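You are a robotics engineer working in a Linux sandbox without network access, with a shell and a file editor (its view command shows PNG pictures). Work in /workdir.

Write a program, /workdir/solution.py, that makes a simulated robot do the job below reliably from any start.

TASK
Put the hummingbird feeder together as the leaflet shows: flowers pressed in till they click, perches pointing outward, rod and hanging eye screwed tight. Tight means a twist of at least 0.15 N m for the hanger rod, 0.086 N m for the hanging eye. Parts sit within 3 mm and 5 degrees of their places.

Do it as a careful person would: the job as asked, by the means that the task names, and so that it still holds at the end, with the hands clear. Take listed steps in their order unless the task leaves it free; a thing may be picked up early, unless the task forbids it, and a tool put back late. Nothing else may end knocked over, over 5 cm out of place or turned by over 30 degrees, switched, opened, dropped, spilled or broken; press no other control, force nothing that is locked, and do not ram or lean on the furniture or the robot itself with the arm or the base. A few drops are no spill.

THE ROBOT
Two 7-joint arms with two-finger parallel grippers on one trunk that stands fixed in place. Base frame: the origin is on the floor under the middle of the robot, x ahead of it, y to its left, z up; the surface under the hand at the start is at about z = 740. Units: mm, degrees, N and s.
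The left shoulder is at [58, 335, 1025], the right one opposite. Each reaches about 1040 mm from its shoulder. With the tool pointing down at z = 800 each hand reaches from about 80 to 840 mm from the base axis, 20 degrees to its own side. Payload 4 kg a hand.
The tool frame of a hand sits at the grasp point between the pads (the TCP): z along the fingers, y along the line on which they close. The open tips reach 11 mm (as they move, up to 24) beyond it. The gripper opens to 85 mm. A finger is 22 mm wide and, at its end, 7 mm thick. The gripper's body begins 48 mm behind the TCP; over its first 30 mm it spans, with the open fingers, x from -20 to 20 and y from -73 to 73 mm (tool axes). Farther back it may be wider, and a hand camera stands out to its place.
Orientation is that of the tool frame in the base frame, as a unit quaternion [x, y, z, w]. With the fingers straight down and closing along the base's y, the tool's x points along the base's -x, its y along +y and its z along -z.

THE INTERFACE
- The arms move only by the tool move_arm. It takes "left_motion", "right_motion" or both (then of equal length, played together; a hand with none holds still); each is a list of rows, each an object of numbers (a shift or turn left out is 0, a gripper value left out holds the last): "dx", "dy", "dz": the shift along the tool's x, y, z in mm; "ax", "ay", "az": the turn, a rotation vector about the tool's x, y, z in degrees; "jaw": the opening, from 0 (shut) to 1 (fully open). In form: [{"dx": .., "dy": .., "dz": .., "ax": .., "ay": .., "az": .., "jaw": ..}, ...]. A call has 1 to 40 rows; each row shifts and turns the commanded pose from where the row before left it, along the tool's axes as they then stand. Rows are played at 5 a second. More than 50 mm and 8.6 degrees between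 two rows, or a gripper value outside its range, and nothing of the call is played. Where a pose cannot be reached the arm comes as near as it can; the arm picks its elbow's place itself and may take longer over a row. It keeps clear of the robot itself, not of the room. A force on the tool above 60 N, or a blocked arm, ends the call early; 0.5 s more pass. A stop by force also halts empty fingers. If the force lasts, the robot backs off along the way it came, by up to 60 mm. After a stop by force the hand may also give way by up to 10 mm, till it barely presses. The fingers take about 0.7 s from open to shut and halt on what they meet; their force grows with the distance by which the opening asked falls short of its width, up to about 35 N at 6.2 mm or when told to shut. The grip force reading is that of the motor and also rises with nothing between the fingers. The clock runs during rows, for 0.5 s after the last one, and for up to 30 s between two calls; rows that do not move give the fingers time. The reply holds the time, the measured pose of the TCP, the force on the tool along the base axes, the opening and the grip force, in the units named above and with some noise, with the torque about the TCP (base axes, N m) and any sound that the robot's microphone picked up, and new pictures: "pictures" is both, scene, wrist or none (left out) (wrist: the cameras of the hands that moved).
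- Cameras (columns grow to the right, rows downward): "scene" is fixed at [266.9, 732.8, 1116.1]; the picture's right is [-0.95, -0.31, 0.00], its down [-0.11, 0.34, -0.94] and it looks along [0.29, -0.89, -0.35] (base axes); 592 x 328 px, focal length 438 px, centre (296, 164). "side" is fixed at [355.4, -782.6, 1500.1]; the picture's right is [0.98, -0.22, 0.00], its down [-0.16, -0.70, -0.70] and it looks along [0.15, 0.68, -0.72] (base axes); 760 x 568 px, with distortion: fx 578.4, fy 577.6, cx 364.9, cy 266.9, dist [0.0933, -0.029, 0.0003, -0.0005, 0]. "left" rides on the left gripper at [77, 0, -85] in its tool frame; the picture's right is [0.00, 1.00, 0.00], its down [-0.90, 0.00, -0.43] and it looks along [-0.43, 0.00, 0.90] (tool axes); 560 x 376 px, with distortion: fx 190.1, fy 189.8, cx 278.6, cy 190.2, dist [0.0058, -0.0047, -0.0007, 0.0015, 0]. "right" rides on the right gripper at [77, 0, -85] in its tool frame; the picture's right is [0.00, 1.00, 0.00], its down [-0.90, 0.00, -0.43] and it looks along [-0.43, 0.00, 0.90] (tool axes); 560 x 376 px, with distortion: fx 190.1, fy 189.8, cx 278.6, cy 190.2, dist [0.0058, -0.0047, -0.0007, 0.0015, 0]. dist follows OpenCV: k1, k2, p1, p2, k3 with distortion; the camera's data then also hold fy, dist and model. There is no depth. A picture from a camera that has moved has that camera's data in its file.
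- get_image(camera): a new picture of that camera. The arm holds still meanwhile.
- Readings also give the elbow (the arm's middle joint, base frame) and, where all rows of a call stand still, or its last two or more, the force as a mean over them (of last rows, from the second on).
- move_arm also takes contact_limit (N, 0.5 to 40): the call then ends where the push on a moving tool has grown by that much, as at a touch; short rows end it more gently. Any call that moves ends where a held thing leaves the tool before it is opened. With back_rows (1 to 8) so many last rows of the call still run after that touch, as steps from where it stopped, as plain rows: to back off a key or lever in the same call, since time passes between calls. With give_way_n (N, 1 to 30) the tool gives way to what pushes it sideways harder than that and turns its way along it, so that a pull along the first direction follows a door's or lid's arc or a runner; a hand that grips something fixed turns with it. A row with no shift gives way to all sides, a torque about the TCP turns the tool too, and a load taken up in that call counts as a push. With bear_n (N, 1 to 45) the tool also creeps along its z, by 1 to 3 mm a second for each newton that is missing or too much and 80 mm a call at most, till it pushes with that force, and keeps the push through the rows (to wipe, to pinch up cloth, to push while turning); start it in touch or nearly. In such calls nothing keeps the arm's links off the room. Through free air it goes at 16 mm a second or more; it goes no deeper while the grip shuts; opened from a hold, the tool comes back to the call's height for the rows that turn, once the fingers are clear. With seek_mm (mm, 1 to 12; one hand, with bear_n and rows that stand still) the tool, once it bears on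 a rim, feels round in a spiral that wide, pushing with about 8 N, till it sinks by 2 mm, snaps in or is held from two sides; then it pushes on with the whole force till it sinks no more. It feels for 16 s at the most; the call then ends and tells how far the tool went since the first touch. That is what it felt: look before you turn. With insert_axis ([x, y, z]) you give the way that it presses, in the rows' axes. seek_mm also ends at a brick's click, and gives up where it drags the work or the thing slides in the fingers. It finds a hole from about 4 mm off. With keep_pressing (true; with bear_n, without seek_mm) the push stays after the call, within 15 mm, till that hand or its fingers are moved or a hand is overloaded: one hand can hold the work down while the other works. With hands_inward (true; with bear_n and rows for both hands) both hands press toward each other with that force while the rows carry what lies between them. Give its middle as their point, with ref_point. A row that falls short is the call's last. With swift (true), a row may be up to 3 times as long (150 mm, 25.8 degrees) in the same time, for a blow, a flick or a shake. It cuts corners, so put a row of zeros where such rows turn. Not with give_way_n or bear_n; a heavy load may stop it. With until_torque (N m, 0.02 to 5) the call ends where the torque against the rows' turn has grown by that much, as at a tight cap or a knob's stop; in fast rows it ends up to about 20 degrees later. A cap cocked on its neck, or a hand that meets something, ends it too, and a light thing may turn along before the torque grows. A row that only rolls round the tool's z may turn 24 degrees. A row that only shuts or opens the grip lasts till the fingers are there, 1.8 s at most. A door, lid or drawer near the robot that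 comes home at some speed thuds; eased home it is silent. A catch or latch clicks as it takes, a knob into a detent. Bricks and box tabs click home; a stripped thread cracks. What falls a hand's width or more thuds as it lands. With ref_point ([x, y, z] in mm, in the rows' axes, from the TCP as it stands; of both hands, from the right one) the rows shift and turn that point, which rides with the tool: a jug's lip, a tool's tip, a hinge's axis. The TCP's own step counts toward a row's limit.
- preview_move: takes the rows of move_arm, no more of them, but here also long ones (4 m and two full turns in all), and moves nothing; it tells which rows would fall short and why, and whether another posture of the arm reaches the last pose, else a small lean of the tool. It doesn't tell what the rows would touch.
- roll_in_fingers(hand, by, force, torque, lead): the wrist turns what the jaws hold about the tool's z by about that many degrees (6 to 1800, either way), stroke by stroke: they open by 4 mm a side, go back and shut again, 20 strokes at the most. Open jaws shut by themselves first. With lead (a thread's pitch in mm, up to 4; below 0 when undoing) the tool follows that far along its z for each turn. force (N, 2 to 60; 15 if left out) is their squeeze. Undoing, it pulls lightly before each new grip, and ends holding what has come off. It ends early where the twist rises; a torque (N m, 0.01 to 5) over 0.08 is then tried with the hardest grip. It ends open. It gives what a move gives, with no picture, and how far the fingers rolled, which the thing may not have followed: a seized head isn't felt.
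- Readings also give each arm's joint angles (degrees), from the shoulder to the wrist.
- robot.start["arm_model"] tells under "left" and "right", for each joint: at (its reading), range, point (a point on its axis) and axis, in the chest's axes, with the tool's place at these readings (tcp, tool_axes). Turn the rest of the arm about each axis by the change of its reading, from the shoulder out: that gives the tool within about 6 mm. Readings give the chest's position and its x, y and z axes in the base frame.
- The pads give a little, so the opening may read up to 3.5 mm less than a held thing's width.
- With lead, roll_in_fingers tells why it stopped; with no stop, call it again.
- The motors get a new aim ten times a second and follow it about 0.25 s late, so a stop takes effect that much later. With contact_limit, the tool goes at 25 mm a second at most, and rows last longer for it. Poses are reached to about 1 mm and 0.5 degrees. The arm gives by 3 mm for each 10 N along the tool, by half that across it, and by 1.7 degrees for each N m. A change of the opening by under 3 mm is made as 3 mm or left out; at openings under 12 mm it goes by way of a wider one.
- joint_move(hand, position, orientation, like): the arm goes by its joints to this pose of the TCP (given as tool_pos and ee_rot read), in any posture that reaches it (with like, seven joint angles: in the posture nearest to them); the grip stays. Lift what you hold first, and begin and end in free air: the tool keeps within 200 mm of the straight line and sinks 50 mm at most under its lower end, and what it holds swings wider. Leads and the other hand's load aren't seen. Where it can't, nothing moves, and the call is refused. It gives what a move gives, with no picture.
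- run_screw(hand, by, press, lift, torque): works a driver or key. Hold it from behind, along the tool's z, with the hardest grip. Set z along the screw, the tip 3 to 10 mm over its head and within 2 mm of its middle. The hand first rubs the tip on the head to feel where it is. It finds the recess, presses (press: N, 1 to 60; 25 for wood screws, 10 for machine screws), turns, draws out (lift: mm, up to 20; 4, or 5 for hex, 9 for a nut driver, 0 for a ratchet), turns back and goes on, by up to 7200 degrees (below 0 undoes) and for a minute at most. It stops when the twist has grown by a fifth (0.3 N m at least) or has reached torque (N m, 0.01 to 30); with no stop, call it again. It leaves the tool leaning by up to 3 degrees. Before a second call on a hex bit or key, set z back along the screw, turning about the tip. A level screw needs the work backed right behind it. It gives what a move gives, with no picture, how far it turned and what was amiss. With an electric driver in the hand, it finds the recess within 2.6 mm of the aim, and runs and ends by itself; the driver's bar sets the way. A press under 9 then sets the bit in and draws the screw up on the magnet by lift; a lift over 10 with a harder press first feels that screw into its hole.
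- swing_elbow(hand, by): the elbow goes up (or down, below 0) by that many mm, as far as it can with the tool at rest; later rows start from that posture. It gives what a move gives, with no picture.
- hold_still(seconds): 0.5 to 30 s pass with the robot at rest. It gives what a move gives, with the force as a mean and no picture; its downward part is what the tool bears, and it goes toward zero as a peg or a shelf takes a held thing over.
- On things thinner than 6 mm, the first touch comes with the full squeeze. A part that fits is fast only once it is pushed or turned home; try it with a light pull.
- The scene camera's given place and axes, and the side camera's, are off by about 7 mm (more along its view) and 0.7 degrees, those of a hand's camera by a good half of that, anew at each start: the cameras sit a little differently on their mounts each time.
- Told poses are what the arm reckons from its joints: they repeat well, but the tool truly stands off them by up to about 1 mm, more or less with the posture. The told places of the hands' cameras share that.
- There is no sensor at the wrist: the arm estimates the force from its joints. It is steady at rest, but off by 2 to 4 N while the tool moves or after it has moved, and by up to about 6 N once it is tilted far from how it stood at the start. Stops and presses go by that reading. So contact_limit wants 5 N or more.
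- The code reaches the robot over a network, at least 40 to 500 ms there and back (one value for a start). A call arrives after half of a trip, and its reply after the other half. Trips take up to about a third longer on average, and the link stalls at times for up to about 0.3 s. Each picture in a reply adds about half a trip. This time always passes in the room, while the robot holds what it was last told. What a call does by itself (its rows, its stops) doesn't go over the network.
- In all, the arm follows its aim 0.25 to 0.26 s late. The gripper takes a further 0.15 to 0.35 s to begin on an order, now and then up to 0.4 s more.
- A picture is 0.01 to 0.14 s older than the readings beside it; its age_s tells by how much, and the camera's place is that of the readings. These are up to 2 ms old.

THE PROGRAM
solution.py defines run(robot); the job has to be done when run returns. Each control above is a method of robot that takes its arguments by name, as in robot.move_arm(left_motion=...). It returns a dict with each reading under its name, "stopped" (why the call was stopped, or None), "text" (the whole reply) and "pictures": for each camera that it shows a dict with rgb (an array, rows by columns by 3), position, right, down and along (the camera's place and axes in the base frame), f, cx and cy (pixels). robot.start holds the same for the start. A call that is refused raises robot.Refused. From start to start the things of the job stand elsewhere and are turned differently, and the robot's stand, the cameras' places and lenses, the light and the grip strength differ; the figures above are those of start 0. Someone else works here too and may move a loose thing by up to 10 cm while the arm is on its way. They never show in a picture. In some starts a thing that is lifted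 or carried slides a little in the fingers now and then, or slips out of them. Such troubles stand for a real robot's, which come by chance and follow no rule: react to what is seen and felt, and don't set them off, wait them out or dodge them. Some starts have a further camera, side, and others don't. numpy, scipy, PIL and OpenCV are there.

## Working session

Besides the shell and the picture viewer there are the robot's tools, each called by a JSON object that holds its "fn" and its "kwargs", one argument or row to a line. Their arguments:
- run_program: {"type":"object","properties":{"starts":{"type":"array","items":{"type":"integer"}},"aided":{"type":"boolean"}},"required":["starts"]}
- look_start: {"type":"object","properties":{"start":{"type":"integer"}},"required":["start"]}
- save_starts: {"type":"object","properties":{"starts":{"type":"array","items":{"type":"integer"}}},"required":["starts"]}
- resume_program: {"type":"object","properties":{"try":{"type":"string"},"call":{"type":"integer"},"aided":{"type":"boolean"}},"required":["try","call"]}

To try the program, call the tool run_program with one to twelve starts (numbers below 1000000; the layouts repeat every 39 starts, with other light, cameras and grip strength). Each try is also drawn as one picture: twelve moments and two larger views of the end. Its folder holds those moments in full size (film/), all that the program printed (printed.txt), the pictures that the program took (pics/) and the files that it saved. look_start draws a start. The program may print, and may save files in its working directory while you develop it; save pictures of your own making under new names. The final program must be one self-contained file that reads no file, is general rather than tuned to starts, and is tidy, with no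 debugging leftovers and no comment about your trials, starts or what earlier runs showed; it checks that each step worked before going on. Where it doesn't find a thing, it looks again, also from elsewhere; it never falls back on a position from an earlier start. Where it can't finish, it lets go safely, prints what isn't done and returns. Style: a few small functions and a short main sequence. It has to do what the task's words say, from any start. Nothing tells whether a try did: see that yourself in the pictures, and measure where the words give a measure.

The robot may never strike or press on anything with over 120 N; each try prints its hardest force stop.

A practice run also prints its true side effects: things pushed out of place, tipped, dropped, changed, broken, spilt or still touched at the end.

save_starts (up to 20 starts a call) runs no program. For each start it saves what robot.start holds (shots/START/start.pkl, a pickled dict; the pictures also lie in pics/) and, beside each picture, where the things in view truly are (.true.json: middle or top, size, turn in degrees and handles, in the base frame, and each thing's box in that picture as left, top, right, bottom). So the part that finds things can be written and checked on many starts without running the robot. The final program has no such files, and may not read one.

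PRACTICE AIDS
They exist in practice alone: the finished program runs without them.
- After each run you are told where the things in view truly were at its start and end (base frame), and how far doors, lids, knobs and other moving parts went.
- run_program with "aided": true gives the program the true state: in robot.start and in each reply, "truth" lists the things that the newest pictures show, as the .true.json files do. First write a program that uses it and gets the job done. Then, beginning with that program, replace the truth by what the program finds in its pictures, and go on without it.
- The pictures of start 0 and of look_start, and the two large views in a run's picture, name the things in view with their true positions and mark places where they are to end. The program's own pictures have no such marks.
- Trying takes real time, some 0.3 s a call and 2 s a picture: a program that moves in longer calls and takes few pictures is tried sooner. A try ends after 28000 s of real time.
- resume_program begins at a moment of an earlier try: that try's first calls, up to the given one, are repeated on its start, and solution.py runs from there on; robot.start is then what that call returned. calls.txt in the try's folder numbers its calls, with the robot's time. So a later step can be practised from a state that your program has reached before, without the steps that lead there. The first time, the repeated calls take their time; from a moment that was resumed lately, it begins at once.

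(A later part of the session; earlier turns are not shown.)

```bash
cd /workdir && cat see.py
```

```text
"""Puts the hummingbird feeder together: cover, flowers, perches, washer, rod, moat and eye.

The parts are found by fitting models to their outlines in the pictures of the hand cameras.
Grasps and paths are planned over a height map of all that stands on the table.
Poses are 4 x 4 matrices in the base frame; a part's origin is the middle of its foot.
"""
from collections import namedtuple
from contextlib import suppress
from copy import copy
from functools import cached_property, lru_cache
from itertools import product

import cv2
import numpy as np
from scipy.optimize import least_squares
from scipy.spatial import KDTree
from scipy.spatial.transform import Rotation

TABLE = 740.0
UP = np.array([0.0, 0.0, 1.0])
norm, inverse = np.linalg.norm, np.linalg.inv


class Trouble(Exception):
    """A step did not work."""


# ---------------------------------------------------------------- geometry

def rot(axis, degrees):
    """Rotation matrix about 'x', 'y', 'z' or a unit vector."""
    if isinstance(axis, str):
        axis = np.eye(3)['xyz'.index(axis)]
    return cv2.Rodrigues(np.radians(degrees) * np.asarray(axis, float))[0]


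def pose(place=(0, 0, 0), axes=np.eye(3)):
    frame = np.eye(4)
    frame[:3, :3], frame[:3, 3] = axes, place
    return frame


def apply(frame, points):
    return np.asarray(points, float) @ frame[:3, :3].T + frame[:3, 3]


def shifted(frame, shift):
    return pose(frame[:3, 3] + shift, frame[:3, :3])


def raised(frame, height):
    return shifted(frame, UP * height)


def twist(six):
    """The pose for a shift (mm) and a rotation vector (degrees)."""
    return pose(six[:3], cv2.Rodrigues(np.radians(np.asarray(six[3:], float)))[0])


def untwist(frame):
    return np.r_[frame[:3, 3], Rotation.from_matrix(frame[:3, :3]).as_rotvec(degrees=True)]


def heading(vector):
    return np.degrees(np.arctan2(vector[..., 1], vector[..., 0]))


def angle(a, b):
    return np.degrees(np.arccos(np.clip(a @ b, -1, 1)))


def upright(frame):
    return frame[2, 2] > 0.99


def apart(a, b):
    """The level distance between two poses."""
    return norm(a[:2, 3] - b[:2, 3])


def lathe(*profile, at=(0, 0), sides=32):
    """Points of a convex body of revolution, given as (radius, height) pairs."""
    a = np.arange(sides) * 2 * np.pi / sides
    return np.concatenate([np.c_[at[0] + r * np.cos(a), at[1] + r * np.sin(a), np.full(sides, z)]
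                           for r, z in profile])


def box(xs, ys, zs):
    return np.array(list(product(xs, ys, zs)), float)


def fourfold(*pieces):
    return [piece @ rot('z', 90 * k).T for k in range(4) for piece in pieces]


def torus(radius, thick, height, sides=16):
    """An upright ring in the x-z plane, as convex pieces."""
    section = lathe((thick, 0), at=(radius, 0), sides=8)
    cuts = [section @ rot('y', 360 * k / sides).T + [0, 0, height] for k in range(sides + 1)]
    return [np.r_[a, b] for a, b in zip(cuts, cuts[1:])]


# ---------------------------------------------------------------- the parts

SPINS = np.array([pose(axes=rot('z', yaw)) for yaw in range(0, 360, 10)])
ASLANT = range(-175, 180, 10)

# A way to take a part: across `width` at `height` on its axis, the tips one of `depths` beyond that point.
# `yaws` turn the closing line about the part's axis, `leans` turn the tool about the closing line.
Grip = namedtuple('Grip', 'height width depths yaws leans', defaults=((90, 270), range(-180, 180, 10)))


class Part:
    """A shape of convex pieces that looks the same `fold` times in a turn about its axis.
    `rests` are the ways it can lie, as (tilt, spin); the first is half way between up and down.
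    `play` is how much wider than a grip the fingers open to pass it."""

    def __init__(self, name, colour, pieces, grips=(), rests=(), fold=36, hue=None, play=12):
        self.name, self.colour, self.pieces, self.grips = name, colour, pieces, grips
        self.hue, self.play = hue, play
        self.points = np.concatenate(pieces)
        self.radius = norm(self.points[:, :2], axis=1).max()
        self.middle = np.array([0, 0, self.points[:, 2].max() / 2])
        self.rests = [np.eye(3)] + [rot('x', tilt) @ rot('z', spin) for tilt, spin in rests]
        self.yaws = range(0, 360 // fold, 10)
        self.spins = SPINS[::36 // fold]

    def lying(self, axes, place, floor=TABLE):
        """The pose on a floor with these axes, the middle over a place."""
        return pose((*(place[:2] - (axes @ self.middle)[:2]), floor - (self.points @ axes[2]).min()), axes)


BOWL = Part('bowl', 'white', [lathe((50, 0), (66, 11), (69.5, 24), (69.6, 37), sides=64),
                              lathe((3.7, 37), (3.7, 64), (2.7, 76), sides=12)],
            [Grip(52, 7.4, [11], leans=(0, -10, 10, -20, 20))])
COVER = Part('cover', 'red', [lathe((75.3, 0.5), (75.3, 10.8), sides=72), lathe((16, 11), (16, 29))]
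             + fourfold(box((60, 97.9), (-9.5, 9.5), (6.1, 10.8)), box((83.2, 89.8), (-3.3, 3.3), (11, 26)),
                        lathe((9, 11), (9, 22), at=(47, 0), sides=12)),
             [Grip(21, 32, (8, 5), [45], (0, -10, 10, -20, 20))], fold=4)
FLOWER = Part('flower', 'gold', [lathe((2.8, 0), (3.8, 3), (3.8, 12), sides=12),
                                 lathe((12.3, 11), (12.7, 19), (12, 19.8))],
              [Grip(15.5, 25.4, (5, 3, 0)), Grip(5.5, 7.6, [4])], [(90, 0), (50, 0), (180, 0)], hue=48)
PERCH = Part('perch', 'green', [box((-8, 8), (-8, 8), (0, 16)), box((8, 37), (-2.75, 2.75), (0.5, 5)),
                                lathe((1.3, -20.8), (2.65, -18.6), (2.65, 18.6), (1.3, 20.8), sides=10)
                                @ rot('x', 90).T + [37.5, 0, 2.65]],
             [Grip(9, 16, (6, 3, 0, -3), (0, 180)), Grip(11, 16, (4, 1, -2), leans=ASLANT)],
             [(60, -90), (160, -90), (90, 16), (-90, -16), (90, 90)], fold=1)
WASHER = Part('washer', 'black', [lathe((12.4, 0), (12.9, 0.5), (12.9, 7.5), (12.4, 8))],
              [Grip(4, 25.8, (2, 0))], [(90, 0)])
ROD = Part('rod', 'gold', [lathe((11.4, 0), (12.4, 1), (12.4, 14.2), (11.4, 15.2)),
                           lathe((3.7, 15), (3.7, 87), sides=12), lathe((8.7, 87), (8.7, 90)),
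                           lathe((2.7, 90), (2.7, 128.5), sides=12)],
           [Grip(109, 5.4, (16, 8), leans=range(-40, 41, 10)), Grip(45, 7.4, (7, 4))], [(93, 0)], hue=41, play=26)
MOAT = Part('moat', 'red', [lathe((24.2, 0), (26.9, 2.8), (26.9, 25.5), (26.2, 26.2), sides=48),
                            lathe((7, 26), (7, 30), sides=12)], [Grip(18, 53.8, [8])], [(90, 0), (169, 0)])
EYE = Part('eye', 'gold', [lathe((10.7, 0), (11.7, 1), (11.7, 12.6), (11.2, 13.2)),
                           lathe((8, 13), (5, 16), sides=12)] + torus(11.9, 2.1, 27.4),
           [Grip(27.4, 4.2, [10.4], [0], [0]), Grip(27.4, 28, (8, 4), leans=ASLANT), Grip(7, 23.4, (7, 4), leans=ASLANT)],
           [(90, 0), (90, 45), (90, -45), (90, 90), (108, 0)], fold=2, hue=41)
RACK = Part('rack', 'wood', [box((-115, 115), (-20, 20), (0, 8))]
            + [lathe((8.7, 8), (8.7, 20), at=(x, 0), sides=12) for x in (-90, -30, 30, 90)], fold=2)
LEAFLET = Part('leaflet', 'white', [np.r_[box([k * 13.5], (-210, 210), [k * 26.5]),
                                          box([k * 13.5 + 13.5], (-210, 210), [k * 26.5 + 26.5])]
                                    for k in range(10)])
PADS = Part('pads', 'black', [box((-11, 9), (42.5 * side, 46 * side), (-2, 10)) for side in (1, -1)])
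LOOSE = (COVER, BOWL, MOAT, PERCH, WASHER, ROD, EYE, FLOWER)

# Per colour: hue range, least saturation and brightness, and the mix of R, G and B that falls across its outline.
Colour = namedtuple('Colour', 'hues saturation value mix')
COLOURS = {
    'red': Colour((-40, 12), 0.2, 0.04, (1, -1, 0)),
    'wood': Colour((12, 31), 0.25, 0.04, (1, 0, -1)),
    'gold': Colour((32, 66), 0.30, 0.17, (0, 1, -1)),
    'green': Colour((75, 195), 0.10, 0.04, (-1, 0, 0)),
    'white': Colour((195, 290), 0.07, 0.4, (-0.7, 0, 1)),
    'black': Colour((-60, 300), 0.0, 0.04, (-1, 0, 0)),
}


def tip_reach(gap):
    """How far the finger tips stand beyond the TCP at an opening."""
    return np.sqrt(57.15 ** 2 - (gap / 2 - 5.5) ** 2) - 32.5


def gripper_pieces(gap):
    """The gripper as convex pieces in the tool frame."""
    tip, y = tip_reach(gap), gap / 2
    finger = [np.r_[box((-11, 11), (y, y + 7.5), (tip - 38, tip)), box((-8, 8), (y + 13,), (tip - 38, tip - 25))],
              box((-14, 14), (y + 1, y + 28), (tip - 55, tip - 38)),
              np.r_[box((-20, 20), (y, y + 14), (tip - 50, tip - 40)), box((-20, 20), (5, 20), (-90, -75))],
              np.r_[box((-14, 14), (y + 18, y + 31), (tip - 55, tip - 42)),
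                    box((-14, 14), (y / 1.6 + 28, y / 1.6 + 47), (-95, -80))]]
    return finger + [piece * [1, -1, 1] for piece in finger] + [
        box((-20, 20), (-40, 40), (-70, -48)), lathe((40, -68), (40, -75), sides=16)]


# ---------------------------------------------------------------- pictures

CAMERA = pose((77, 0, -85), rot('y', -25.4) @ rot('z', 90))


def on_table(places):
    return (abs(places[..., 0] - 590) < 400) & (abs(places[..., 1] + 60) < 690)


class View:
    """An undistorted picture of a hand camera, in which the table is neutral grey."""

    def __init__(self, picture, mount, gap):
        self.focal = np.array([picture['f'], picture.get('fy', picture['f'])])
        self.centre = np.array([picture['cx'], picture['cy']])
        lens = np.array([[self.focal[0], 0, self.centre[0]], [0, self.focal[1], self.centre[1]], [0, 0, 1]])
        self.shape = picture['rgb'].shape[:2]
        maps = cv2.initUndistortRectifyMap(lens, np.array(picture.get('dist', [0.0] * 5), float), None, lens,
                                           self.shape[::-1], cv2.CV_32FC1)
        rgb = cv2.remap(np.float32(picture['rgb']), *maps, cv2.INTER_CUBIC, borderMode=cv2.BORDER_REPLICATE)
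        axes = Rotation.from_matrix(np.array([picture[k] for k in ('right', 'down', 'along')]).T).as_matrix()
        self.told = pose(picture['position'], axes)
        self.mount_at(mount)
        self.free = np.zeros(self.shape, bool)
        self.free[2:-2, 2:-2] = True
        self.free = self.without(gripper_pieces(gap), self.told @ inverse(CAMERA)).free
        self.rgb = cv2.GaussianBlur(rgb / self.table_colour(np.maximum(cv2.blur(rgb, (5, 5)), 1)), (0, 0), 0.6)
        self.cache = {}

    def mount_at(self, mount):
        self.frame = self.told @ mount
        self.back = inverse(self.frame)

    def table_colour(self, rgb):
        """The table's colour at each pixel; its tint drifts smoothly with shade and glare."""
        pixels = np.indices(self.shape)[::-1].transpose(1, 2, 0)
        u, v = np.float32((pixels - self.centre) / self.shape[::-1] * 2).transpose(2, 0, 1)
        terms = np.dstack([u ** 0, u, v, u * u, u * v, v * v])
        plain = self.free & (rgb.min(2) > 0.55 * rgb.max(2)) & (rgb.max(2) > 35) & (rgb[..., 2] < 0.97 * rgb[..., 0])
        plain = (plain & on_table(self.cast(pixels, TABLE)))[::6, ::6]
        plain |= plain.sum() < 60
        seen, basis = rgb[::6, ::6][plain], terms[::6, ::6][plain]
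        tint = np.log(seen / seen[:, 1:2])
        drift = np.vstack([np.median(tint, 0), np.zeros((5, 3))])
        for _ in range(4):
            weighted = basis.T / (1 + (norm(tint - basis @ drift, axis=1) / 0.04) ** 4)
            drift = np.linalg.solve(weighted @ basis + np.diag([1e-3, 4, 4, 8, 8, 8]), weighted @ tint)
        return np.float32(np.median(seen[:, 1]) * np.exp(terms @ drift))

    def project(self, points):
        local = apply(self.back, points)
        return local[..., :2] / np.maximum(local[..., 2:], 8.0) * self.focal + self.centre

    def cast(self, pixels, height):
        """Where the rays through pixels meet the level plane at a height."""
        flat = (np.asarray(pixels, float) - self.centre) / self.focal
        ray = np.concatenate([flat, np.ones_like(flat[..., :1])], -1) @ self.frame[:3, :3].T
        return self.frame[:3, 3] + ray * (height - self.frame[2, 3]) / np.minimum(ray[..., 2:], -0.02)

    def range(self, frame):
        return norm(frame[:3, 3] - self.frame[:3, 3])

    def paint(self, pieces, frame, fine=1, corner=(0, 0), shape=None):
        """A body's silhouette, in the whole picture or in a window of it."""
        mask = np.zeros(np.multiply(self.shape if shape is None else shape, fine), np.uint8)
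        pixels = (self.project(apply(frame, np.concatenate(pieces))) - corner + 0.5) * fine - 0.5
        pixels = np.int32(np.round(np.clip(pixels, -2e3 * fine, 2e3 * fine) * 8))
        for piece in np.split(pixels, np.cumsum([len(piece) for piece in pieces])[:-1]):
            cv2.fillConvexPoly(mask, cv2.convexHull(piece), 1, shift=3)
        return mask

    def without(self, pieces, frame):
        """The view with what a body hides left out."""
        view = copy(self)
        view.free = self.free & (cv2.dilate(self.paint(pieces, frame), np.ones((5, 5), np.uint8)) == 0)
        return view

    def past(self, things, place, colour=None):
        """The view without those pieces of things that may hide a place, or run together with a colour there."""
        eye, front = self.frame[:3, 3], []
        for thing in things:
            front += [piece for piece in thing.pieces if thing.part.colour == colour
                      or piece[:, 2].max() > place[2] and norm(piece - eye, axis=1).min() < norm(place - eye)]
        return self.without(front, pose()) if front else self

    def sample(self, layer, points):
        """A layer's values where points appear, and zero where they are out of sight."""
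        u, v = np.moveaxis(np.int32(np.clip(self.project(points).round(), 0, np.subtract(self.shape[::-1], 1))), -1, 0)
        return layer[v, u] * self.free[v, u]

    def shows(self, part, frame):
        """The share of a part that is in sight."""
        return self.sample(self.free, apply(frame, part.points)).mean()

    def mask(self, colour):
        if colour not in self.cache:
            hue, saturation, value = cv2.split(cv2.cvtColor(np.maximum(self.rgb, 1e-3), cv2.COLOR_RGB2HSV))
            (low, high), least, darkest, _ = COLOURS[colour]
            mask = ((hue - low) % 360 <= high - low) & (saturation >= least)
            if colour in ('green', 'black'):
                shade = value / cv2.blur(cv2.morphologyEx(value, cv2.MORPH_CLOSE, np.ones((71, 71))), (9, 9))
                green = (self.rgb[..., 1] > 1.15 * self.rgb[..., 0]) & (self.rgb[..., 1] > self.rgb[..., 2])
                mask &= shade < 0.85 if colour == 'green' else (shade < 0.5) & (saturation < 0.35) & ~green
            if colour == 'green':  # glare on it is bluish
                glare = (self.rgb[..., 1:] > self.rgb[..., :1] * (1.07, 1.14)).all(2)
                mask |= glare & (cv2.dilate(np.uint8(mask & green), np.ones((15, 15))) > 0)
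            if colour == 'gold':  # shaded brass is as brown as wood, but comes in thin strips
                wide = cv2.dilate(cv2.morphologyEx(self.mask('wood'), cv2.MORPH_OPEN, np.ones((6, 6))), np.ones((9, 9)))
                mask |= self.mask('wood') > wide
            self.cache[colour] = np.uint8(mask & (value > darkest))
        return self.cache[colour]

    def layers(self, colour):
        """The colour's contrast channel and its softened mask."""
        if (colour, 'layers') not in self.cache:
            self.cache[colour, 'layers'] = (self.rgb @ np.float32(COLOURS[colour].mix),
                                            cv2.GaussianBlur(np.float32(self.mask(colour)), (0, 0), 1.0))
        return self.cache[colour, 'layers']

    def patches(self, colour):
        """A label for each patch of a colour."""
        mask = self.mask(colour) & self.free
        return cv2.connectedComponents(cv2.morphologyEx(mask, cv2.MORPH_CLOSE, np.ones((3, 3))))[1] * mask

    def match(self, part, frame):
        """How well a part's silhouette and the patches of its colour under it cover each other."""
        labels, body = self.patches(part.colour), (self.paint(part.pieces, frame) > 0) & self.free
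        both = body & (labels > 0)
        if not both.any():
            return 0.0
        share = both.sum() / (body | np.isin(labels, np.unique(labels[both]))).sum()
        red, green, blue = self.rgb[both].mean(0)
        return share * (1 - min(0.3, 0.03 * abs(60 * (green - blue) / (red - blue) - part.hue)) if part.hue else 1)


def outline(view, pieces, frame):
    """Points of a body's visible outline (in its own frame), their pixels and outward normals."""
    points, normals = [], []
    for piece in pieces:
        pixels = view.project(apply(frame, piece))
        hull = cv2.convexHull(np.float32(pixels), returnPoints=False)[:, 0]
        sides = pixels[np.roll(hull, -1)] - pixels[hull]
        length = norm(sides, axis=1) + 1e-9
        along = np.arange(0.75, min(length.sum(), 3000), 1.5)
        k = np.searchsorted(np.cumsum(length), along)
        share = (1 - (np.cumsum(length)[k] - along) / length[k])[:, None]
        points.append(piece[hull[k]] * (1 - share) + piece[np.roll(hull, -1)[k]] * share)
        normals.append(sides[k][:, ::-1] * [1, -1] / length[k, None])
    points, normals = np.concatenate(points), np.concatenate(normals)
    pixels = view.project(apply(frame, points))
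    keep = view.sample(view.free, apply(frame, points))
    if keep.any():
        corner = np.floor(pixels[keep].min(0)) - 4
        body = view.paint(pieces, frame, 3, corner, np.int32(pixels[keep].max(0) - corner + 5)[::-1])
        for out in (0.9, 2.2):
            probe = np.int32((pixels[keep] + out * normals[keep] - corner + 0.5) * 3)
            keep[keep] = body[probe[:, 1], probe[:, 0]] == 0
    return points[keep], pixels[keep], normals[keep]


def find_edges(view, colour, pixels, normals, span):
    """How far along the normals the colour's edge lies, and whether there is one."""
    contrast, inside = view.layers(colour)
    steps = np.arange(-span - 2, span + 2.01, 0.5)
    where = np.float32(pixels[:, None] + steps[:, None] * normals[:, None])
    profile = cv2.remap(contrast, where, None, cv2.INTER_CUBIC, borderMode=cv2.BORDER_REPLICATE)
    member = cv2.remap(inside, where, None, cv2.INTER_LINEAR)
    fall = profile[:, 2:-4] - profile[:, 4:-2]
    rank = fall[:, 1:] * np.clip(member[:, 1:-6] - 0.6 * member[:, 7:], 0, 1) / (1 + (steps[4:-3] / span) ** 2)
    k, rows = rank[:, :-1].argmax(1) + 2, np.arange(len(pixels))
    fall = np.pad(fall, ((0, 0), (1, 1)), 'edge')
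    k = np.clip(k + np.argmax([fall[rows, k + d] for d in (-1, 0, 1)], 0) - 1, 1, fall.shape[1] - 2)
    before, peak, after = (fall[rows, k + d] for d in (-1, 0, 1))
    nudge = np.clip(0.5 * (before - after) / np.minimum(before - 2 * peak + after, -1e-6), -1, 1)
    return steps[k + 2] + 0.5 * nudge, rank.max(1) > 0.008


def fit(sightings, place, spread, spans=(6, 4, 2.5, 1.5, 1.5)):
    """Move models onto their outlines. `sightings` are (view, part) pairs, and `place(x, k)` gives
    the pose in sighting k for the parameters x, which are expected within `spread` of zero.
    Returns x and, for each sighting, the share of the outline that lies on an edge."""
    spread = np.asarray(spread, float)
    x, loose, support = np.zeros(len(spread)), spread > 0, np.zeros(len(sightings))
    for span in spans:
        slopes, misses = [np.zeros((0, loose.sum()))], [np.zeros(0)]
        for k, (view, part) in enumerate(sightings):
            points, pixels, normals = outline(view, part.pieces, place(x, k))
            if len(points) < 6:
                continue
            miss, seen = find_edges(view, part.colour, pixels, normals, span)
            support[k] = np.mean(seen & (abs(miss) < 1.3))
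            slope = [((view.project(apply(place(x + 0.01 * unit, k), points)) - pixels) * normals).sum(1) / 0.01
                     for unit in np.eye(len(x))[loose]]
            slopes.append(np.transpose(slope)[seen])
            misses.append(miss[seen])
        slope, miss, step = np.concatenate(slopes), np.concatenate(misses), np.zeros(loose.sum())
        stiffness = spread[loose] ** -2
        for _ in range(4):
            weighted = slope.T / (1 + ((miss - slope @ step) / (0.45 * span)) ** 2)
            step = np.linalg.solve(weighted @ slope + np.diag(stiffness), weighted @ miss - stiffness * x[loose])
        x[loose] += step
    return x, support


SLIDING, PROPPED = (9, 9, 0, 0, 0, 12), (9, 9, 6, 12, 12, 12)


def refine(views, part, frame, spread=SLIDING, axes=np.eye(3), **options):
    """Fit one part's pose; `spread` is its freedom along and about `axes` (mm, degrees)."""
    pivot = pose(apply(frame, part.middle), axes)
    rest = inverse(pivot) @ frame
    x, support = fit([(view, part) for view in views], lambda x, k: pivot @ twist(x) @ rest, spread, **options)
    return pivot @ twist(x) @ rest, support.mean()


# ---------------------------------------------------------------- finding things

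class Thing:
    """A part somewhere, and how well the pictures bear that out."""

    def __init__(self, part, frame, score=1.0):
        self.part, self.frame, self.score = part, frame, score
        self.middle = apply(frame, part.middle)

    @cached_property
    def pieces(self):
        return [apply(self.frame, piece) for piece in self.part.pieces]

    def clashes(self, other):
        return norm((self.middle - other.middle)[:2]) < (17 if self.part.colour == other.part.colour else 12)


def best(things):
    return max(things, key=lambda thing: thing.score)


def ranked(things):
    return sorted(things, key=lambda thing: -thing.score)


def guesses(view, part, patch, floor):
    """Poses of a part on a floor that match a patch of pixels: the best for each way of lying."""
    corner = np.maximum(patch.min(0) - 25, 0)
    shape = (np.minimum(patch.max(0) + 25, view.shape[::-1]) - corner)[::-1]
    free = view.free[corner[1]:, corner[0]:][:shape[0], :shape[1]]
    centre, found = patch.mean(0), []
    for rest in part.rests:
        matches = []
        for yaw in part.yaws if abs(rest[2, 2]) > 0.99 else range(0, 360, 20):
            frame = part.lying(rot('z', yaw) @ rest, view.cast(centre, floor + 12), floor)
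            for _ in range(3):
                body = view.paint(part.pieces, frame, 1, corner, shape) & free
                area = body.sum()
                if not 0.3 < area / len(patch) < 3:
                    break
                both = body[tuple((patch - corner).T[::-1])].sum()
                matches.append(Thing(part, frame, both / (area + len(patch) - both)))
                drawn = np.argwhere(body).mean(0)[::-1] + corner
                frame = shifted(frame, view.cast(centre, floor + 12) - view.cast(drawn, floor + 12))
            if not matches:
                break
        found += [best(matches)] if matches else []
    return [thing for thing in found if thing.score > 0.4 and view.shows(part, thing.frame) > 0.6]


def confirm(views, guess, spread=SLIDING):
    """Fit a guess to the nearest views that show it, and rate the result."""
    part, frame = guess.part, guess.frame
    views = sorted((view for view in views if view.shows(part, frame) > 0.6), key=lambda view: view.range(frame))[:3]
    if not views:
        return Thing(part, frame, 0)
    for _ in range(1 + (spread is PROPPED)):
        frame, support = refine(views, part, frame, spread)
    score = np.mean([view.match(part, frame) for view in views]) * support + 0.04 * upright(frame)
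    if spread is PROPPED:
        sunk = max(TABLE - apply(frame, part.points)[:, 2].min(), 0)
        frame, score = raised(frame, sunk), score - 0.07 - 0.03 * sunk - (len(views) < 2)
    return Thing(part, frame, score)


def detect(view, views, colour, parts, known):
    """The things that explain the patches of a colour in a view, borne out by `views`."""
    things, labels = [], view.patches(colour)
    areas = np.bincount(labels.ravel())
    decks = [(thing.pieces[0][:, 2].max(), view.paint(thing.pieces[:1], pose()))
             for thing in known if thing.part in (COVER, RACK)]
    for thing in known:
        if thing.part.colour in (colour, 'white'):
            covered = sum(deck for _, deck in decks) * (thing.part is BOWL)
            labels[cv2.dilate(view.paint(thing.pieces, pose()), np.ones((7, 7))) > covered] = 0
    for label in np.flatnonzero(np.bincount(labels.ravel(), minlength=len(areas))[1:] > 20 + 0.1 * areas[1:]) + 1:
        patch = np.argwhere(labels == label)[:, ::-1]
        floors = [TABLE] + [floor for floor, deck in decks if deck[labels == label].mean() > 0.5]
        place = view.cast(patch.mean(0), floors[-1] + 20)
        if not on_table(place):
            continue
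        clear = view.past(known, place, colour)
        rivals = ranked(guess for part in parts if part.colour == colour
                        for floor in floors for guess in guesses(clear, part, patch, floor))
        if rivals:
            clear = [each.past(known, place, colour) for each in views if each.sample(each.free, place) or each is view]
            rivals = ranked(confirm(clear, guess) for guess in rivals[:6])
            if len(views) > 1 and rivals[0].score < 0.75:
                rivals += [confirm(clear, rival, PROPPED) for rival in rivals[:3]]
            things.append(best(rivals))
    return things


def gather(views, parts, known, expected=()):
    """The things that the views show besides the known ones; of rival readings the best is kept."""
    things = []

    def enter(thing):
        rivals = [other for other in things + known if thing.clashes(other)]
        if thing.score > 0.4 and on_table(thing.middle) and all(
                thing.score > other.score and other not in known for other in rivals):
            things[:] = [other for other in things if other not in rivals] + [thing]

    def scan(colour, sure):
        for view in views:
            for thing in detect(view, views, colour, parts, known + [thing for thing in things if thing.score > sure]):
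                enter(thing)

    for colour in dict.fromkeys(part.colour for part in parts):
        scan(colour, 0.8)
        for thing in expected:
            if thing.part.colour == colour:
                beside = known + [other for other in expected if other is not thing]
                enter(confirm([view.past(beside, thing.middle, colour) for view in views], thing))
        scan(colour, 0.5)  # beside what has been found
    return things


def find_leaflet(views):
    """The leaflet's pose: the one that covers most paper and least else."""
    probes = box((-1.5, -0.5, 0.5, 1.5, 3, 5), np.linspace(-272.5, 272.5, 23), [0])
    probes = probes @ [[13.5, 0, 26.5], [0, 1, 0], [0, 0, 0]]
    inside = (probes[:, 0] > 0) & (abs(probes[:, 1]) < 210)
    probes[:, 2] = np.maximum(probes[:, 2], 0)
    frames = [pose((x, y, TABLE), rot('z', yaw))
              for x, y, yaw in product(range(650, 1000, 15), range(-300, 301, 25), range(-20, 21, 5))]
    points = np.array([apply(frame, probes) for frame in frames])
    paper = sum(view.sample(np.int32(view.mask('white') | view.mask('red')), points) for view in views)
    other = sum(np.int32(view.sample(view.free, points)) for view in views) - paper
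    votes = np.where(inside, paper - 2 * other, -paper).sum(1)
    return refine(views, LEAFLET, frames[np.argmax(votes)], (20, 20, 0, 0, 0, 4), spans=(16, 12, 8, 5, 3))[0]


def find_edge(views):
    """The x at which the table begins."""
    xs = np.arange(150, 450, 10)
    points = box(xs, range(-400, 401, 20), [TABLE]).reshape(len(xs), -1, 3)
    beyond = sum(view.sample(np.int32(view.mask('wood') | view.mask('black') | view.mask('white')) - 0.5, points)
                 for view in views).sum(1)
    return xs[beyond >= 0].max(initial=150) + 10


def pads_seen(view):
    """The pixel at which a view shows the middle between the open pads."""
    view, tool = copy(view), view.told @ inverse(CAMERA)
    view.free = np.pad(np.ones(np.subtract(view.shape, 2), bool), 1)
    return view.project(refine([view], PADS, tool, (5, 5, 5, 0, 0, 0), tool[:3, :3], spans=(5, 3, 2, 1.5))[0][:3, 3])


def calibrate(views, known):
    """Find how a camera sits on its mount: its views have to agree on where things stand,
    and to show the fingers where they are."""
    seen = [(view, thing) for view in views for colour in COLOURS for thing in detect(view, [view], colour, LOOSE, known)
            if upright(thing.frame) and thing.score > 0.55 and view.shows(thing.part, thing.frame) > 0.8]
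    column = None
    for tolerance in (30, 8):
        middles = np.array([thing.middle for _, thing in seen])
        pixels = [view.project(middle) for (view, _), middle in zip(seen, middles)]
        weight = np.array([(250 / view.range(thing.frame)) ** 2 * thing.score for view, thing in seen])
        same = np.array([[a.part is b.part and apart(a.frame, b.frame) < tolerance for _, b in seen] for _, a in seen])
        average = same * weight ** 2 / (same @ weight ** 2)[:, None]

        def misfit(six):
            for view in views:
                view.mount_at(twist(six))
            places = np.array([view.cast(pixel, z) for (view, _), pixel, z in zip(seen, pixels, middles[:, 2])])
            middle = views[0].project((views[0].told @ inverse(CAMERA))[:3, 3])[0]
            return np.r_[((places - average @ places)[:, :2] * weight[:, None]).ravel(),
                         six / [30, 30, 50, 2, 2, 2], [middle - (column or middle)] * 20]

        six = least_squares(misfit, np.zeros(6), loss='soft_l1', f_scale=0.4).x
        misfit(six)
        column = np.median([pads_seen(view)[0] for view in views])
        seen = [(view, confirm([view], Thing(thing.part, shifted(thing.frame, view.cast(pixel, middle[2]) - middle))))
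                for (view, thing), pixel, middle in zip(seen, pixels, middles)]
    return twist(six)
```

```bash
cd /workdir && sed -n 1,450p act.py
```

```text
from see import *  #DBG
from dbg import log, truths  #DBG

# ---------------------------------------------------------------- room to move

def filled(pieces, spacing):
    """Points that fill convex pieces."""
    points = [np.concatenate(pieces)]
    for piece in pieces:
        corners = piece[::len(piece) // 32 + 1]
        share = np.linspace(0, 1, int(np.ptp(piece, axis=0).max() / spacing) + 2)[:, None, None, None]
        points.append((corners[:, None] * share + corners * (1 - share)).reshape(-1, 3))
    points = np.concatenate(points)
    return points[np.unique(points // spacing, axis=0, return_index=True)[1]]


@lru_cache(None)
def hand_shape(*gaps):
    """Points of the finger ends and of the rest of the hand, at these openings."""
    pieces = [gripper_pieces(gap) for gap in gaps]
    ends = [piece for each in pieces for piece in (each[0], each[4])]
    rest = [piece for each in pieces for piece in each[1:4] + each[5:-1]]
    rest += [lathe((46, -85), (46, -360), sides=12), box((30, 102), (-24, 24), (-125, -72)),
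             box((0, 90), (-48, 48), (-215, -140))]
    return np.r_[np.concatenate(ends), filled(ends, 4)], filled(rest, 11)


class Terrain:
    """Height maps of things on the table, in which they are grown by 2, 6, 12 and 24 mm."""

    def __init__(self, things):
        heights, self.maps = np.full((900, 650), TABLE, np.float32), []
        for piece in sorted((piece for thing in things for piece in thing.pieces), key=lambda piece: piece[:, 2].max()):
            cv2.fillConvexPoly(heights, cv2.convexHull(self.cells(piece)), piece[:, 2].max())
        for size in (3, 5, 7, 13):
            heights = cv2.dilate(heights, cv2.getStructuringElement(cv2.MORPH_ELLIPSE, (size, size)))
            self.maps.append(heights)

    @staticmethod
    def cells(points):
        return np.int32(np.clip(points[:, :2] / 2 + (0.5, 450.5), 0, (649, 899)))

    def depths(self, points):
        """How far points reach down into each map."""
        u, v = self.cells(points).T
        return np.array([(heights[v, u] - points[:, 2]).max() for heights in self.maps])

    def crowding(self, tool, hold):
        """A cost for how close the hand comes to things; infinite if it would touch them."""
        ends, rest = (self.depths(apply(tool, points)) for points in hand_shape(hold.width, hold.gap))
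        hits = (ends > -0.8) | (rest[[1, 2, 3, 3]] > -5)
        return np.inf if hits[0] else hits[1:] @ (4, 2, 1)

    def cheapest(self, tools, costs, hold, limit):
        """The least cost under a limit among tool poses once crowding is added, and its index."""
        lowest = (tools[:, 2, :3] @ hand_shape(hold.width, hold.gap)[0].T).min(1) + tools[:, 2, 3]
        costs, index = np.where(lowest < TABLE + 0.8, np.inf, costs), None
        for k in np.argsort(costs):
            if costs[k] >= limit:
                break
            cost = costs[k] + self.crowding(tools[k], hold)
            if cost < limit:
                limit, index = cost, k
        return limit, index


def open_ground(things, places):
    """How far each place is from the nearest thing."""
    points = np.concatenate([apply(thing.frame, filled(thing.part.pieces, 10)) for thing in things])
    return KDTree(points[:, :2]).query(places[:, :2])[0]


# ---------------------------------------------------------------- the hands

DOWN = np.diag([-1.0, 1.0, -1.0])
ROW = ('dx', 'dy', 'dz', 'ax', 'ay', 'az')
WRIST, FOREARM, UPPER_ARM = 309.5, 314.0, 421.0


def lean(tools):
    return np.degrees(np.arccos(np.clip(-tools[..., 2, 2], -1, 1)))


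class Hand:
    """One arm. `aim` is its commanded pose, `tool` the measured one, `goal` where it was last sent,
    `load` what it holds, and `shunned` the goals at which something went wrong."""

    def __init__(self, robot, name):
        self.robot, self.name, self.side = robot, name, 1 if name == 'left' else -1
        self.shoulder = np.add(robot.start['chest position'], robot.start['arm_model'][name]['point'][1])
        self.mount, self.load, self.heard, self.shunned = np.eye(4), None, '', []
        self.read(robot.start)
        self.aim, self.goal, self.usual = self.tool, self.tool, [*self.joints[:6], 0]

    def read(self, reply):
        self.reply, self.gap, self.joints = reply, reply[self.name + '_finger_gap'], reply[self.name + '_joint angles']
        self.tool = pose(reply[self.name + '_tool_pos'], Rotation.from_quat(reply[self.name + '_ee_rot']).as_matrix())
        self.heard += str(reply.get('heard', ''))

    def command(self, control, **arguments):
        try:
            self.read(control(**arguments))
        except self.robot.Refused as refusal:
            raise Trouble(refusal) from refusal

    def view(self):
        return View(self.reply['pictures'][self.name], self.mount, self.gap)

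    def arm(self, tools):
        """The line from the shoulder to the wrist."""
        return tools[..., :3, 3] - WRIST * tools[..., :3, 2] - self.shoulder

    def roll(self, tools):
        """How far the tool is turned from having its camera toward the shoulder, the way the wrist can."""
        x, z = tools[..., :3, 0], tools[..., :3, 2]
        return (self.side * (heading(z * x[..., 2:] / (z[..., 2:] - 1.000001) - x) - heading(self.arm(tools))) + 10) % 360 - 10

    def stance(self, place, roll, slant=(0, 0)):
        """The tool pose at a place with this roll, leaning by the rotation vector `slant`."""
        frame = twist(np.r_[place, slant, 0])
        return frame @ pose(axes=rot('z', heading(self.arm(frame @ pose(axes=DOWN))) + self.side * roll) @ DOWN)

    def strain(self, tools):
        """A cost for how awkward tool poses are; infinite where they are out of reach."""
        arm = self.arm(tools)
        span, wrist = norm(arm, axis=-1), arm + self.shoulder
        pitch = np.arcsin(arm[..., 2] / span) - np.arccos(np.clip(
            (span ** 2 + FOREARM ** 2 - UPPER_ARM ** 2) / (2 * FOREARM * span), -1, 1))
        ahead = (arm[..., :2] * tools[..., :2, 2]).sum(-1) / norm(arm[..., :2], axis=-1)
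        bend = np.degrees(np.arccos(np.clip(np.cos(pitch) * ahead + np.sin(pitch) * tools[..., 2, 2], -1, 1)))
        skew = np.degrees(abs(tools[..., 2, 1]))
        slack = np.min([(720 - span) / 40, (span - 290) / 60, (105 - bend) / 15, (bend - 12) / 20,
                        (168 - 0.7 * lean(tools) - abs(self.roll(tools) - 180)) / 25, (64 - lean(tools)) / 5,
                        (wrist[..., 0] - 200) / 50, (wrist[..., 1] * self.side + 300) / 50, 20 - skew], axis=0)
        failures = sum((norm((tools - bad)[..., :3, 3], axis=-1) < 80) & (abs(tools - bad)[..., :3, :3].max((-2, -1)) < 0.4)
                       for bad in self.shunned)
        cost = 2 * np.maximum(1 - slack, 0) + 0.06 * lean(tools) + 0.15 * skew + 7 * failures
        return np.where(slack < 0, np.inf, cost)

    def within_reach(self, tool):
        """The pose, moved level toward or away from the shoulder as far as the arm needs."""
        arm = self.arm(tool)
        level = np.clip(norm(arm[:2]), *np.sqrt(np.maximum(np.square([285, 724]) - arm[2] ** 2, 200 ** 2)))
        return shifted(tool, arm * (1, 1, 0) * (level / norm(arm[:2]) - 1))

    def between(self, start, goal, step=44, turn=7.6):
        """The poses of the rows that lead from one pose to another."""
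        ends = [np.r_[tool[:3, 3], self.roll(tool), np.cross(-UP, tool[:3, 2])[:2]
                      * lean(tool) / max(norm(tool[:2, 2]), 1e-9)] for tool in (start, goal)]
        count = int(max(norm(goal[:3, 3] - start[:3, 3]) / step, abs(ends[1][3] - ends[0][3]) / turn)) + 1
        while True:
            way = [self.within_reach(self.stance(s[:3], s[3], s[4:])) for s in np.linspace(*ends, count + 1)[1:]]
            steps = np.array([untwist(inverse(a) @ b) for a, b in zip([start] + way, way)])
            if count > 99 or max(norm(steps[:, :3], axis=1).max() / step, norm(steps[:, 3:], axis=1).max() / turn) < 1.1:
                return way
            count += 1

    def play(self, rows, look=False, **options):
        """Run rows; tells whether a touch ended them."""
        for k in range(0, len(rows), 40):
            if look and k + 40 >= len(rows):
                options['pictures'] = 'wrist'
            self.command(self.robot.move_arm, **{self.name + '_motion': rows[k:k + 40]}, **options)
            for row in rows[k:k + 40]:
                self.aim = self.aim @ twist([row.get(key, 0) for key in ROW])
            error, stopped = untwist(inverse(self.aim) @ self.tool), self.reply['stopped']
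            log(self, 'play', len(rows), options, error)  #DBG
            if 'bear_n' in options and not stopped:
                self.aim = self.tool @ pose((0, 0, 0.3 * max(self.reply[self.name + '_force'][2], 0)))
            elif stopped or norm(error) > 2:
                self.aim = self.tool
            else:
                self.aim = self.aim @ twist(0.3 * error)
            if stopped and 'left the tool' in stopped:
                self.load, self.goal = None, pose()
                raise Trouble('a part slipped out of the fingers')
            if stopped and 'contact_limit' in options:
                return True
            if stopped or 'out of reach' in self.reply['text'] and not look:
                raise Trouble(stopped or 'a pose was out of reach')
        return False

    def go(self, *goals, gap=None, **options):
        """Move through poses, pausing at each; an empty hand moves faster."""
        options.setdefault('swift', not self.load and 'contact_limit' not in options)
        way, self.goal = [self.aim], goals[-1]
        for goal in goals:
            if norm(untwist(inverse(way[-1]) @ goal)) > 0.3:
                way += self.between(way[-1], goal, *(70, 16) * options['swift'])
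                way += way[-1:]
        rows = [dict(zip(ROW, untwist(inverse(a) @ b).tolist())) for a, b in zip(way, way[1:])] + [{}]
        if gap is not None:
            rows[0]['jaw'] = gap / 85
        return self.play(rows, **options)

    def settle(self):
        """Undo awkward postures: a wrist at the end of its roll or bent over backward, and a sagging elbow."""
        log(self, 'joints', self.joints, self.reply[self.name + '_elbow'])  #DBG
        if abs(self.joints[6]) > 170:  # at the end of its roll the arm cannot even rise
            self.play([{'az': -self.side * self.joints[6] / 12}], look=True)
        if lean(self.aim) < 10 and self.joints[5] < 0:
            self.go(raised(self.aim, max(0, 1070 - self.aim[2, 3])))
            tool = self.stance(self.aim[:3, 3], 180)
            with suppress(Trouble):
                self.command(self.robot.joint_move, hand=self.name, position=tool[:3, 3].tolist(), like=self.usual,
                             orientation=Rotation.from_matrix(tool[:3, :3]).as_quat().tolist())
            self.aim = self.tool
            log(self, 'unflipped', self.joints, self.reply['text'][:300])  #DBG
        axis, elbow = self.arm(self.tool) / norm(self.arm(self.tool)), self.reply[self.name + '_elbow'] - self.shoulder
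        elbow -= axis * (elbow @ axis)
        sag = norm(elbow) * norm(axis[:2]) - elbow[2]
        if lean(self.aim) < 10 and sag > 130 and self.aim[2, 3] > 880:
            self.command(self.robot.swing_elbow, hand=self.name, by=sag - 40)
            log(self, 'swung', sag, self.joints)  #DBG

    def lower(self, goal):
        """Move gently until a touch; tells how far above the goal the tool stays."""
        self.go(goal, contact_limit=6)
        return self.tool[2, 3] - goal[2, 3]

    def jaws(self, gap):
        self.play([{'jaw': gap / 85}])

    def lift_off(self, force, gap):
        """Take a push away, open the fingers and rise clear, however far the arm had given."""
        self.play([{'dz': -0.3 * force}, {}])
        self.jaws(gap)
        self.go(raised(self.aim, 6 + force / 2))


# ---------------------------------------------------------------- planning

# A part's pose in the tool frame, with the openings on it and clear of it, and a cost for how insecure that is.
Hold = namedtuple('Hold', 'width gap height frame cost')
# A pose for a part, with the cost of going on from there. `lean` limits the tool's lean, and `roll` is
# the wrist's roll from the middle of its range with which a part that is screwed on has to arrive.
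Goal = namedtuple('Goal', 'frame cost seat lean roll', defaults=(0, None, 64, np.nan))
Plan = namedtuple('Plan', 'cost hand thing hold start goal')


@lru_cache(None)
def holds(part):
    """The ways to hold a part in which the hand touches it only where it is meant to."""
    body, found = filled(part.pieces, 2 + part.radius // 20), []
    for grip in part.grips:
        tip = tip_reach(grip.width)
        for yaw, tilt, depth, side in product(grip.yaws, grip.leans, grip.depths, (0, -4, 4, -7, 7)):
            axes = rot('z', yaw) @ rot('y', tilt) @ DOWN
            frame = inverse(pose(UP * grip.height - axes @ (side, 0, tip - depth), axes))
            x, y, z = apply(frame, body).T
            beside = abs(y) - grip.width / 2
            fingers = (abs(x) < 12) & (z < tip + 1) & (beside > 0.7) & ((beside < 22) | (z < tip - 34))
            if (tilt or not side) and not np.any(fingers | (abs(x) < 22) & (z < -46)):
                cost = 0.08 * side ** 2 + 0.5 * (grip.depths[0] - depth)
                found.append(Hold(grip.width, grip.width + part.play, grip.height, frame, cost))
    return found


def plan(hand, thing, terrain, goals):
    """The cheapest way for a hand to take a thing to one of the goals."""
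    options, now = holds(thing.part), hand.roll(hand.aim)
    rolls_along = thing.part is EYE and not upright(thing.frame)  # closing fingers take its ring at any spin
    starts = thing.frame @ (SPINS if rolls_along else thing.part.spins)
    grasps = inverse([hold.frame for hold in options])[:, None]
    picks = starts @ grasps
    taking = (hand.strain(picks) + 0.004 * abs(hand.roll(picks) - now) + norm(thing.middle - hand.aim[:3, 3]) / 200
              + [[hold.cost] for hold in options])
    usable = np.flatnonzero(taking.min(1) < np.inf)
    frames, costs, _, leans, rolls = zip(*goals)
    puts = np.array(frames) @ grasps[usable]
    roll = hand.roll(puts)
    putting = (np.where(lean(puts) > leans, np.inf, hand.strain(puts)) + costs
               + np.where(np.isnan(rolls), 0.003 * abs(roll - now), 0.2 * abs((roll - 180) * hand.side - rolls)))
    least, chosen = taking[usable].min(1) + putting.min(1), Plan(np.inf, hand, thing, None, None, None)
    for k in np.argsort(least):
        if least[k] >= chosen.cost:
            break
        hold = options[usable[k]]
        take, i = terrain.cheapest(picks[usable[k]], taking[usable[k]], hold, chosen.cost - putting[k].min())
        put, j = terrain.cheapest(puts[k], putting[k], hold, chosen.cost - take if i is not None else 0)
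        if j is not None:
            chosen = Plan(take + put, hand, thing, hold, starts[i], goals[j])
    return chosen


# ---------------------------------------------------------------- the bench

# A step of the leaflet. Seats are poses on the cover. Coming down, the part meets the feeder `entry`
# above its seat and comes to rest `proud` above it.
Step = namedtuple('Step', 'part seats entry proud finish lean roll', defaults=(36, np.nan))
Load = namedtuple('Load', 'part frame origin')
UNDER_COVER = pose((0, 0, -29))


class Bench:
    """What stands on the table, and the moves that keep clear of it."""

    def __init__(self, robot):
        self.hands = [Hand(robot, 'left'), Hand(robot, 'right')]
        self.hand = self.hands[0]
        self.fixed, self.loose, self.mounted = [], [], []
        self.feeder, self.edge, self.searches = pose(), 0, 0

    def built(self):
        return [Thing(part, self.feeder @ seat) for part, seat in self.mounted]

    def known(self):
        return self.fixed + self.built()

    def found(self, part):
        """The loose things that look like a part, the likeliest first."""
        return ranked(thing for thing in self.loose if thing.part is part)

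    def things(self, without=None):
        return self.known() + [thing for thing in self.loose if thing is not without]

    def taken(self, part):
        """The seats that hold a part of this kind."""
        return [seat for other, seat in self.mounted if other is part]

    def use(self, hand):
        if hand is not self.hand:
            self.park()
        self.hand = hand

    def park(self):
        self.travel(self.hand.stance((380, 480 * self.hand.side, 990), 110))
        self.hand.settle()

    def headroom(self, tools, gap=None):
        """The height at which the hand and its load pass all things at each of these poses."""
        hand, terrain = self.hand, Terrain(self.things())
        body = np.concatenate(hand_shape(round(hand.gap), round(gap or hand.gap)))
        if hand.load:
            body = np.r_[body, apply(hand.load.frame, filled(hand.load.part.pieces, 8))]
        return max(tool[2, 3] + terrain.depths(apply(tool, body))[-1] for tool in tools) + 18

    def travel(self, goal, **options):
        """Go up as far as needed, across, and down to the goal."""
        self.hand.settle()
        start = self.hand.aim
        height = self.headroom([start] + self.hand.between(start, goal, 20, 7), options.get('gap'))
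        self.hand.go(*(raised(tool, max(0, height - tool[2, 3])) for tool in (start, goal)), goal, **options)

    def look(self, tool, **options):
        """A view from the nearest free pose above this one."""
        tool = self.hand.within_reach(tool)
        self.travel(raised(tool, max(0, self.headroom([tool], options.get('gap')) - tool[2, 3])), look=True, **options)
        return self.hand.view()

    def viewpoint(self, thing, axes):
        """The tool pose with these axes from which the camera sees a thing clear of the fingers."""
        radius = thing.part.radius
        return pose(thing.middle - axes @ (35 + 0.3 * radius, 0, 50 + radius + thing.part.middle[2]), axes)

    def sweep(self, inner=520, outer=690, roll=15):
        """Views of the whole table from both hands."""
        views = {}
        for hand in self.hands:
            self.use(hand)
            stances = [hand.stance((inner, 120 * hand.side, 920), roll + 95 * k) for k in range(4)]
            stances += [hand.stance((outer, 400 * hand.side, 930), 200, (0, -10)),
                        hand.stance((380, 480 * hand.side, 990), 110)]
            views[hand] = [self.look(stance, gap=85) for stance in stances]
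        return views

    def survey(self):
        """Calibrate the cameras and find everything on the table."""
        first = {hand: hand.view() for hand in self.hands}
        for hand in self.hands:  # the wrists may start anywhere in their range
            hand.play([{'az': -hand.side * hand.joints[6] / 8}] * 3)
        self.hand = self.hands[1]
        views = {hand: views + [first[hand]] for hand, views in self.sweep().items()}
        every = sum(views.values(), [])
        self.fixed = [Thing(LEAFLET, find_leaflet(every))]
        for hand in self.hands:
            hand.mount = calibrate(views[hand], self.fixed)
            log(hand, 'mount', untwist(hand.mount))  #DBG
        self.fixed, self.edge = [Thing(LEAFLET, find_leaflet(every))], find_edge(every)
        self.fixed += ranked(gather(every, (RACK,), self.fixed))[:1]
        self.notice(every)

    def notice(self, views, sought=None):
        """Bring the loose things up to date where these views show them well."""
        shown = [thing for thing in self.loose if thing is sought or any(
            view.past(self.known(), thing.middle).shows(thing.part, thing.frame) > 0.8
            for view in views if view.range(thing.frame) < 330)]
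        self.loose = [thing for thing in self.loose if thing not in shown]
        parts = [part for part in LOOSE if len(self.taken(part)) < (4 if part in (FLOWER, PERCH) else 1)]
        self.loose += gather(views, parts, self.things(), shown)
        log(self.hand, 'notice', [thing for thing in self.loose if thing not in shown], self.fixed)  #DBG

    def base(self):
        """The part that shows where the feeder stands, and its seat."""
        return self.mounted[min(1, len(self.mounted) - 1)]

    def refit(self, view):
        """Measure where the feeder stands, by its cover and flowers or else its bowl; tells how far it has moved."""
        load, feeder = self.hand.load, self.feeder
        if load:
            view = view.without(load.part.pieces, self.hand.tool @ load.frame)
        for spans in ((12, 8, 5), (6, 4, 3), (2, 1.5)):
            sightings, seats, behind = [], [], view
            for part, seat in self.mounted[:0:-1] or self.mounted:
                if part in (BOWL, COVER, FLOWER):
                    sightings.append((behind, part))
                    seats.append(seat)
                behind = behind.without(part.pieces, feeder @ seat)
            x, support = fit(sightings, lambda x, k: feeder @ twist(x) @ seats[k], (8, 8, 0, 0, 0, 5 * (part is COVER)), spans)
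            feeder = feeder @ twist(x)
        log(self.hand, 'refit', untwist(inverse(self.feeder) @ feeder), support[-1], feeder[:2, 3], heading(feeder[:3, 0]), truths(self.hand))  #DBG
        if support[-1] < 0.65:
            raise Trouble('the feeder is not where it stood')
        moved, self.feeder = apart(feeder, self.feeder), feeder
        return moved

    def sits(self, thing, seat):
        """Whether a thing is on a seat, if not yet home."""
        off = inverse(self.feeder @ seat) @ thing.frame
        return norm(off[:2, 3]) < 3.5 and abs(off[2, 3]) < 7 and upright(off) and (
            thing.part is not PERCH or abs(heading(off[:3, 0])) < 8)

    def overhangs(self, thing):
        """Whether the cover hides too much of a thing to tell how it lies."""
        x, y, z = apply(inverse(self.feeder), thing.middle)
        return len(self.mounted) > 1 and z < 0 and np.hypot(x, y) < 95

    def spin(self, view):
        """By how much the tabs have turned since the feeder was measured, within a quarter turn."""
        tabs = np.concatenate(fourfold(box((84, 90, 95), (-6, 0, 6), [11])))
        hit = 2 * np.int32(view.mask('red') | view.mask('green')) - 1
        return max(range(-45, 45), key=lambda yaw: view.sample(hit, apply(self.feeder, tabs @ rot('z', yaw).T)).sum())

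    def find_feeder(self, views):
        """Find the feeder in views from afar, in case it has been moved."""
        part, seat = self.base()
        rivals = [Thing(part, self.feeder @ seat)]
        views = [view.without(LEAFLET.pieces, self.fixed[0].frame) for view in views]
        for view in views:
            labels = view.patches(part.colour)
            for label in np.flatnonzero(np.bincount(labels.ravel())[1:] > 800) + 1:
                rivals += guesses(view, part, np.argwhere(labels == label)[:, ::-1], rivals[0].frame[2, 3])
        found = best(confirm(views, rival) for rival in rivals if on_table(rival.middle))
        log(self.hand, 'find feeder', found, rivals[0])  #DBG
        if found.score > 0.35:
            frame = max(found.frame @ part.spins, key=lambda frame: frame[:3, 0] @ self.feeder[:3, 0])
            self.feeder = pose((*frame[:2, 3], self.feeder[2, 3]), frame[:3, :3])

    def look_around(self, *places):
        """Look over places from above and take in what has changed."""
```

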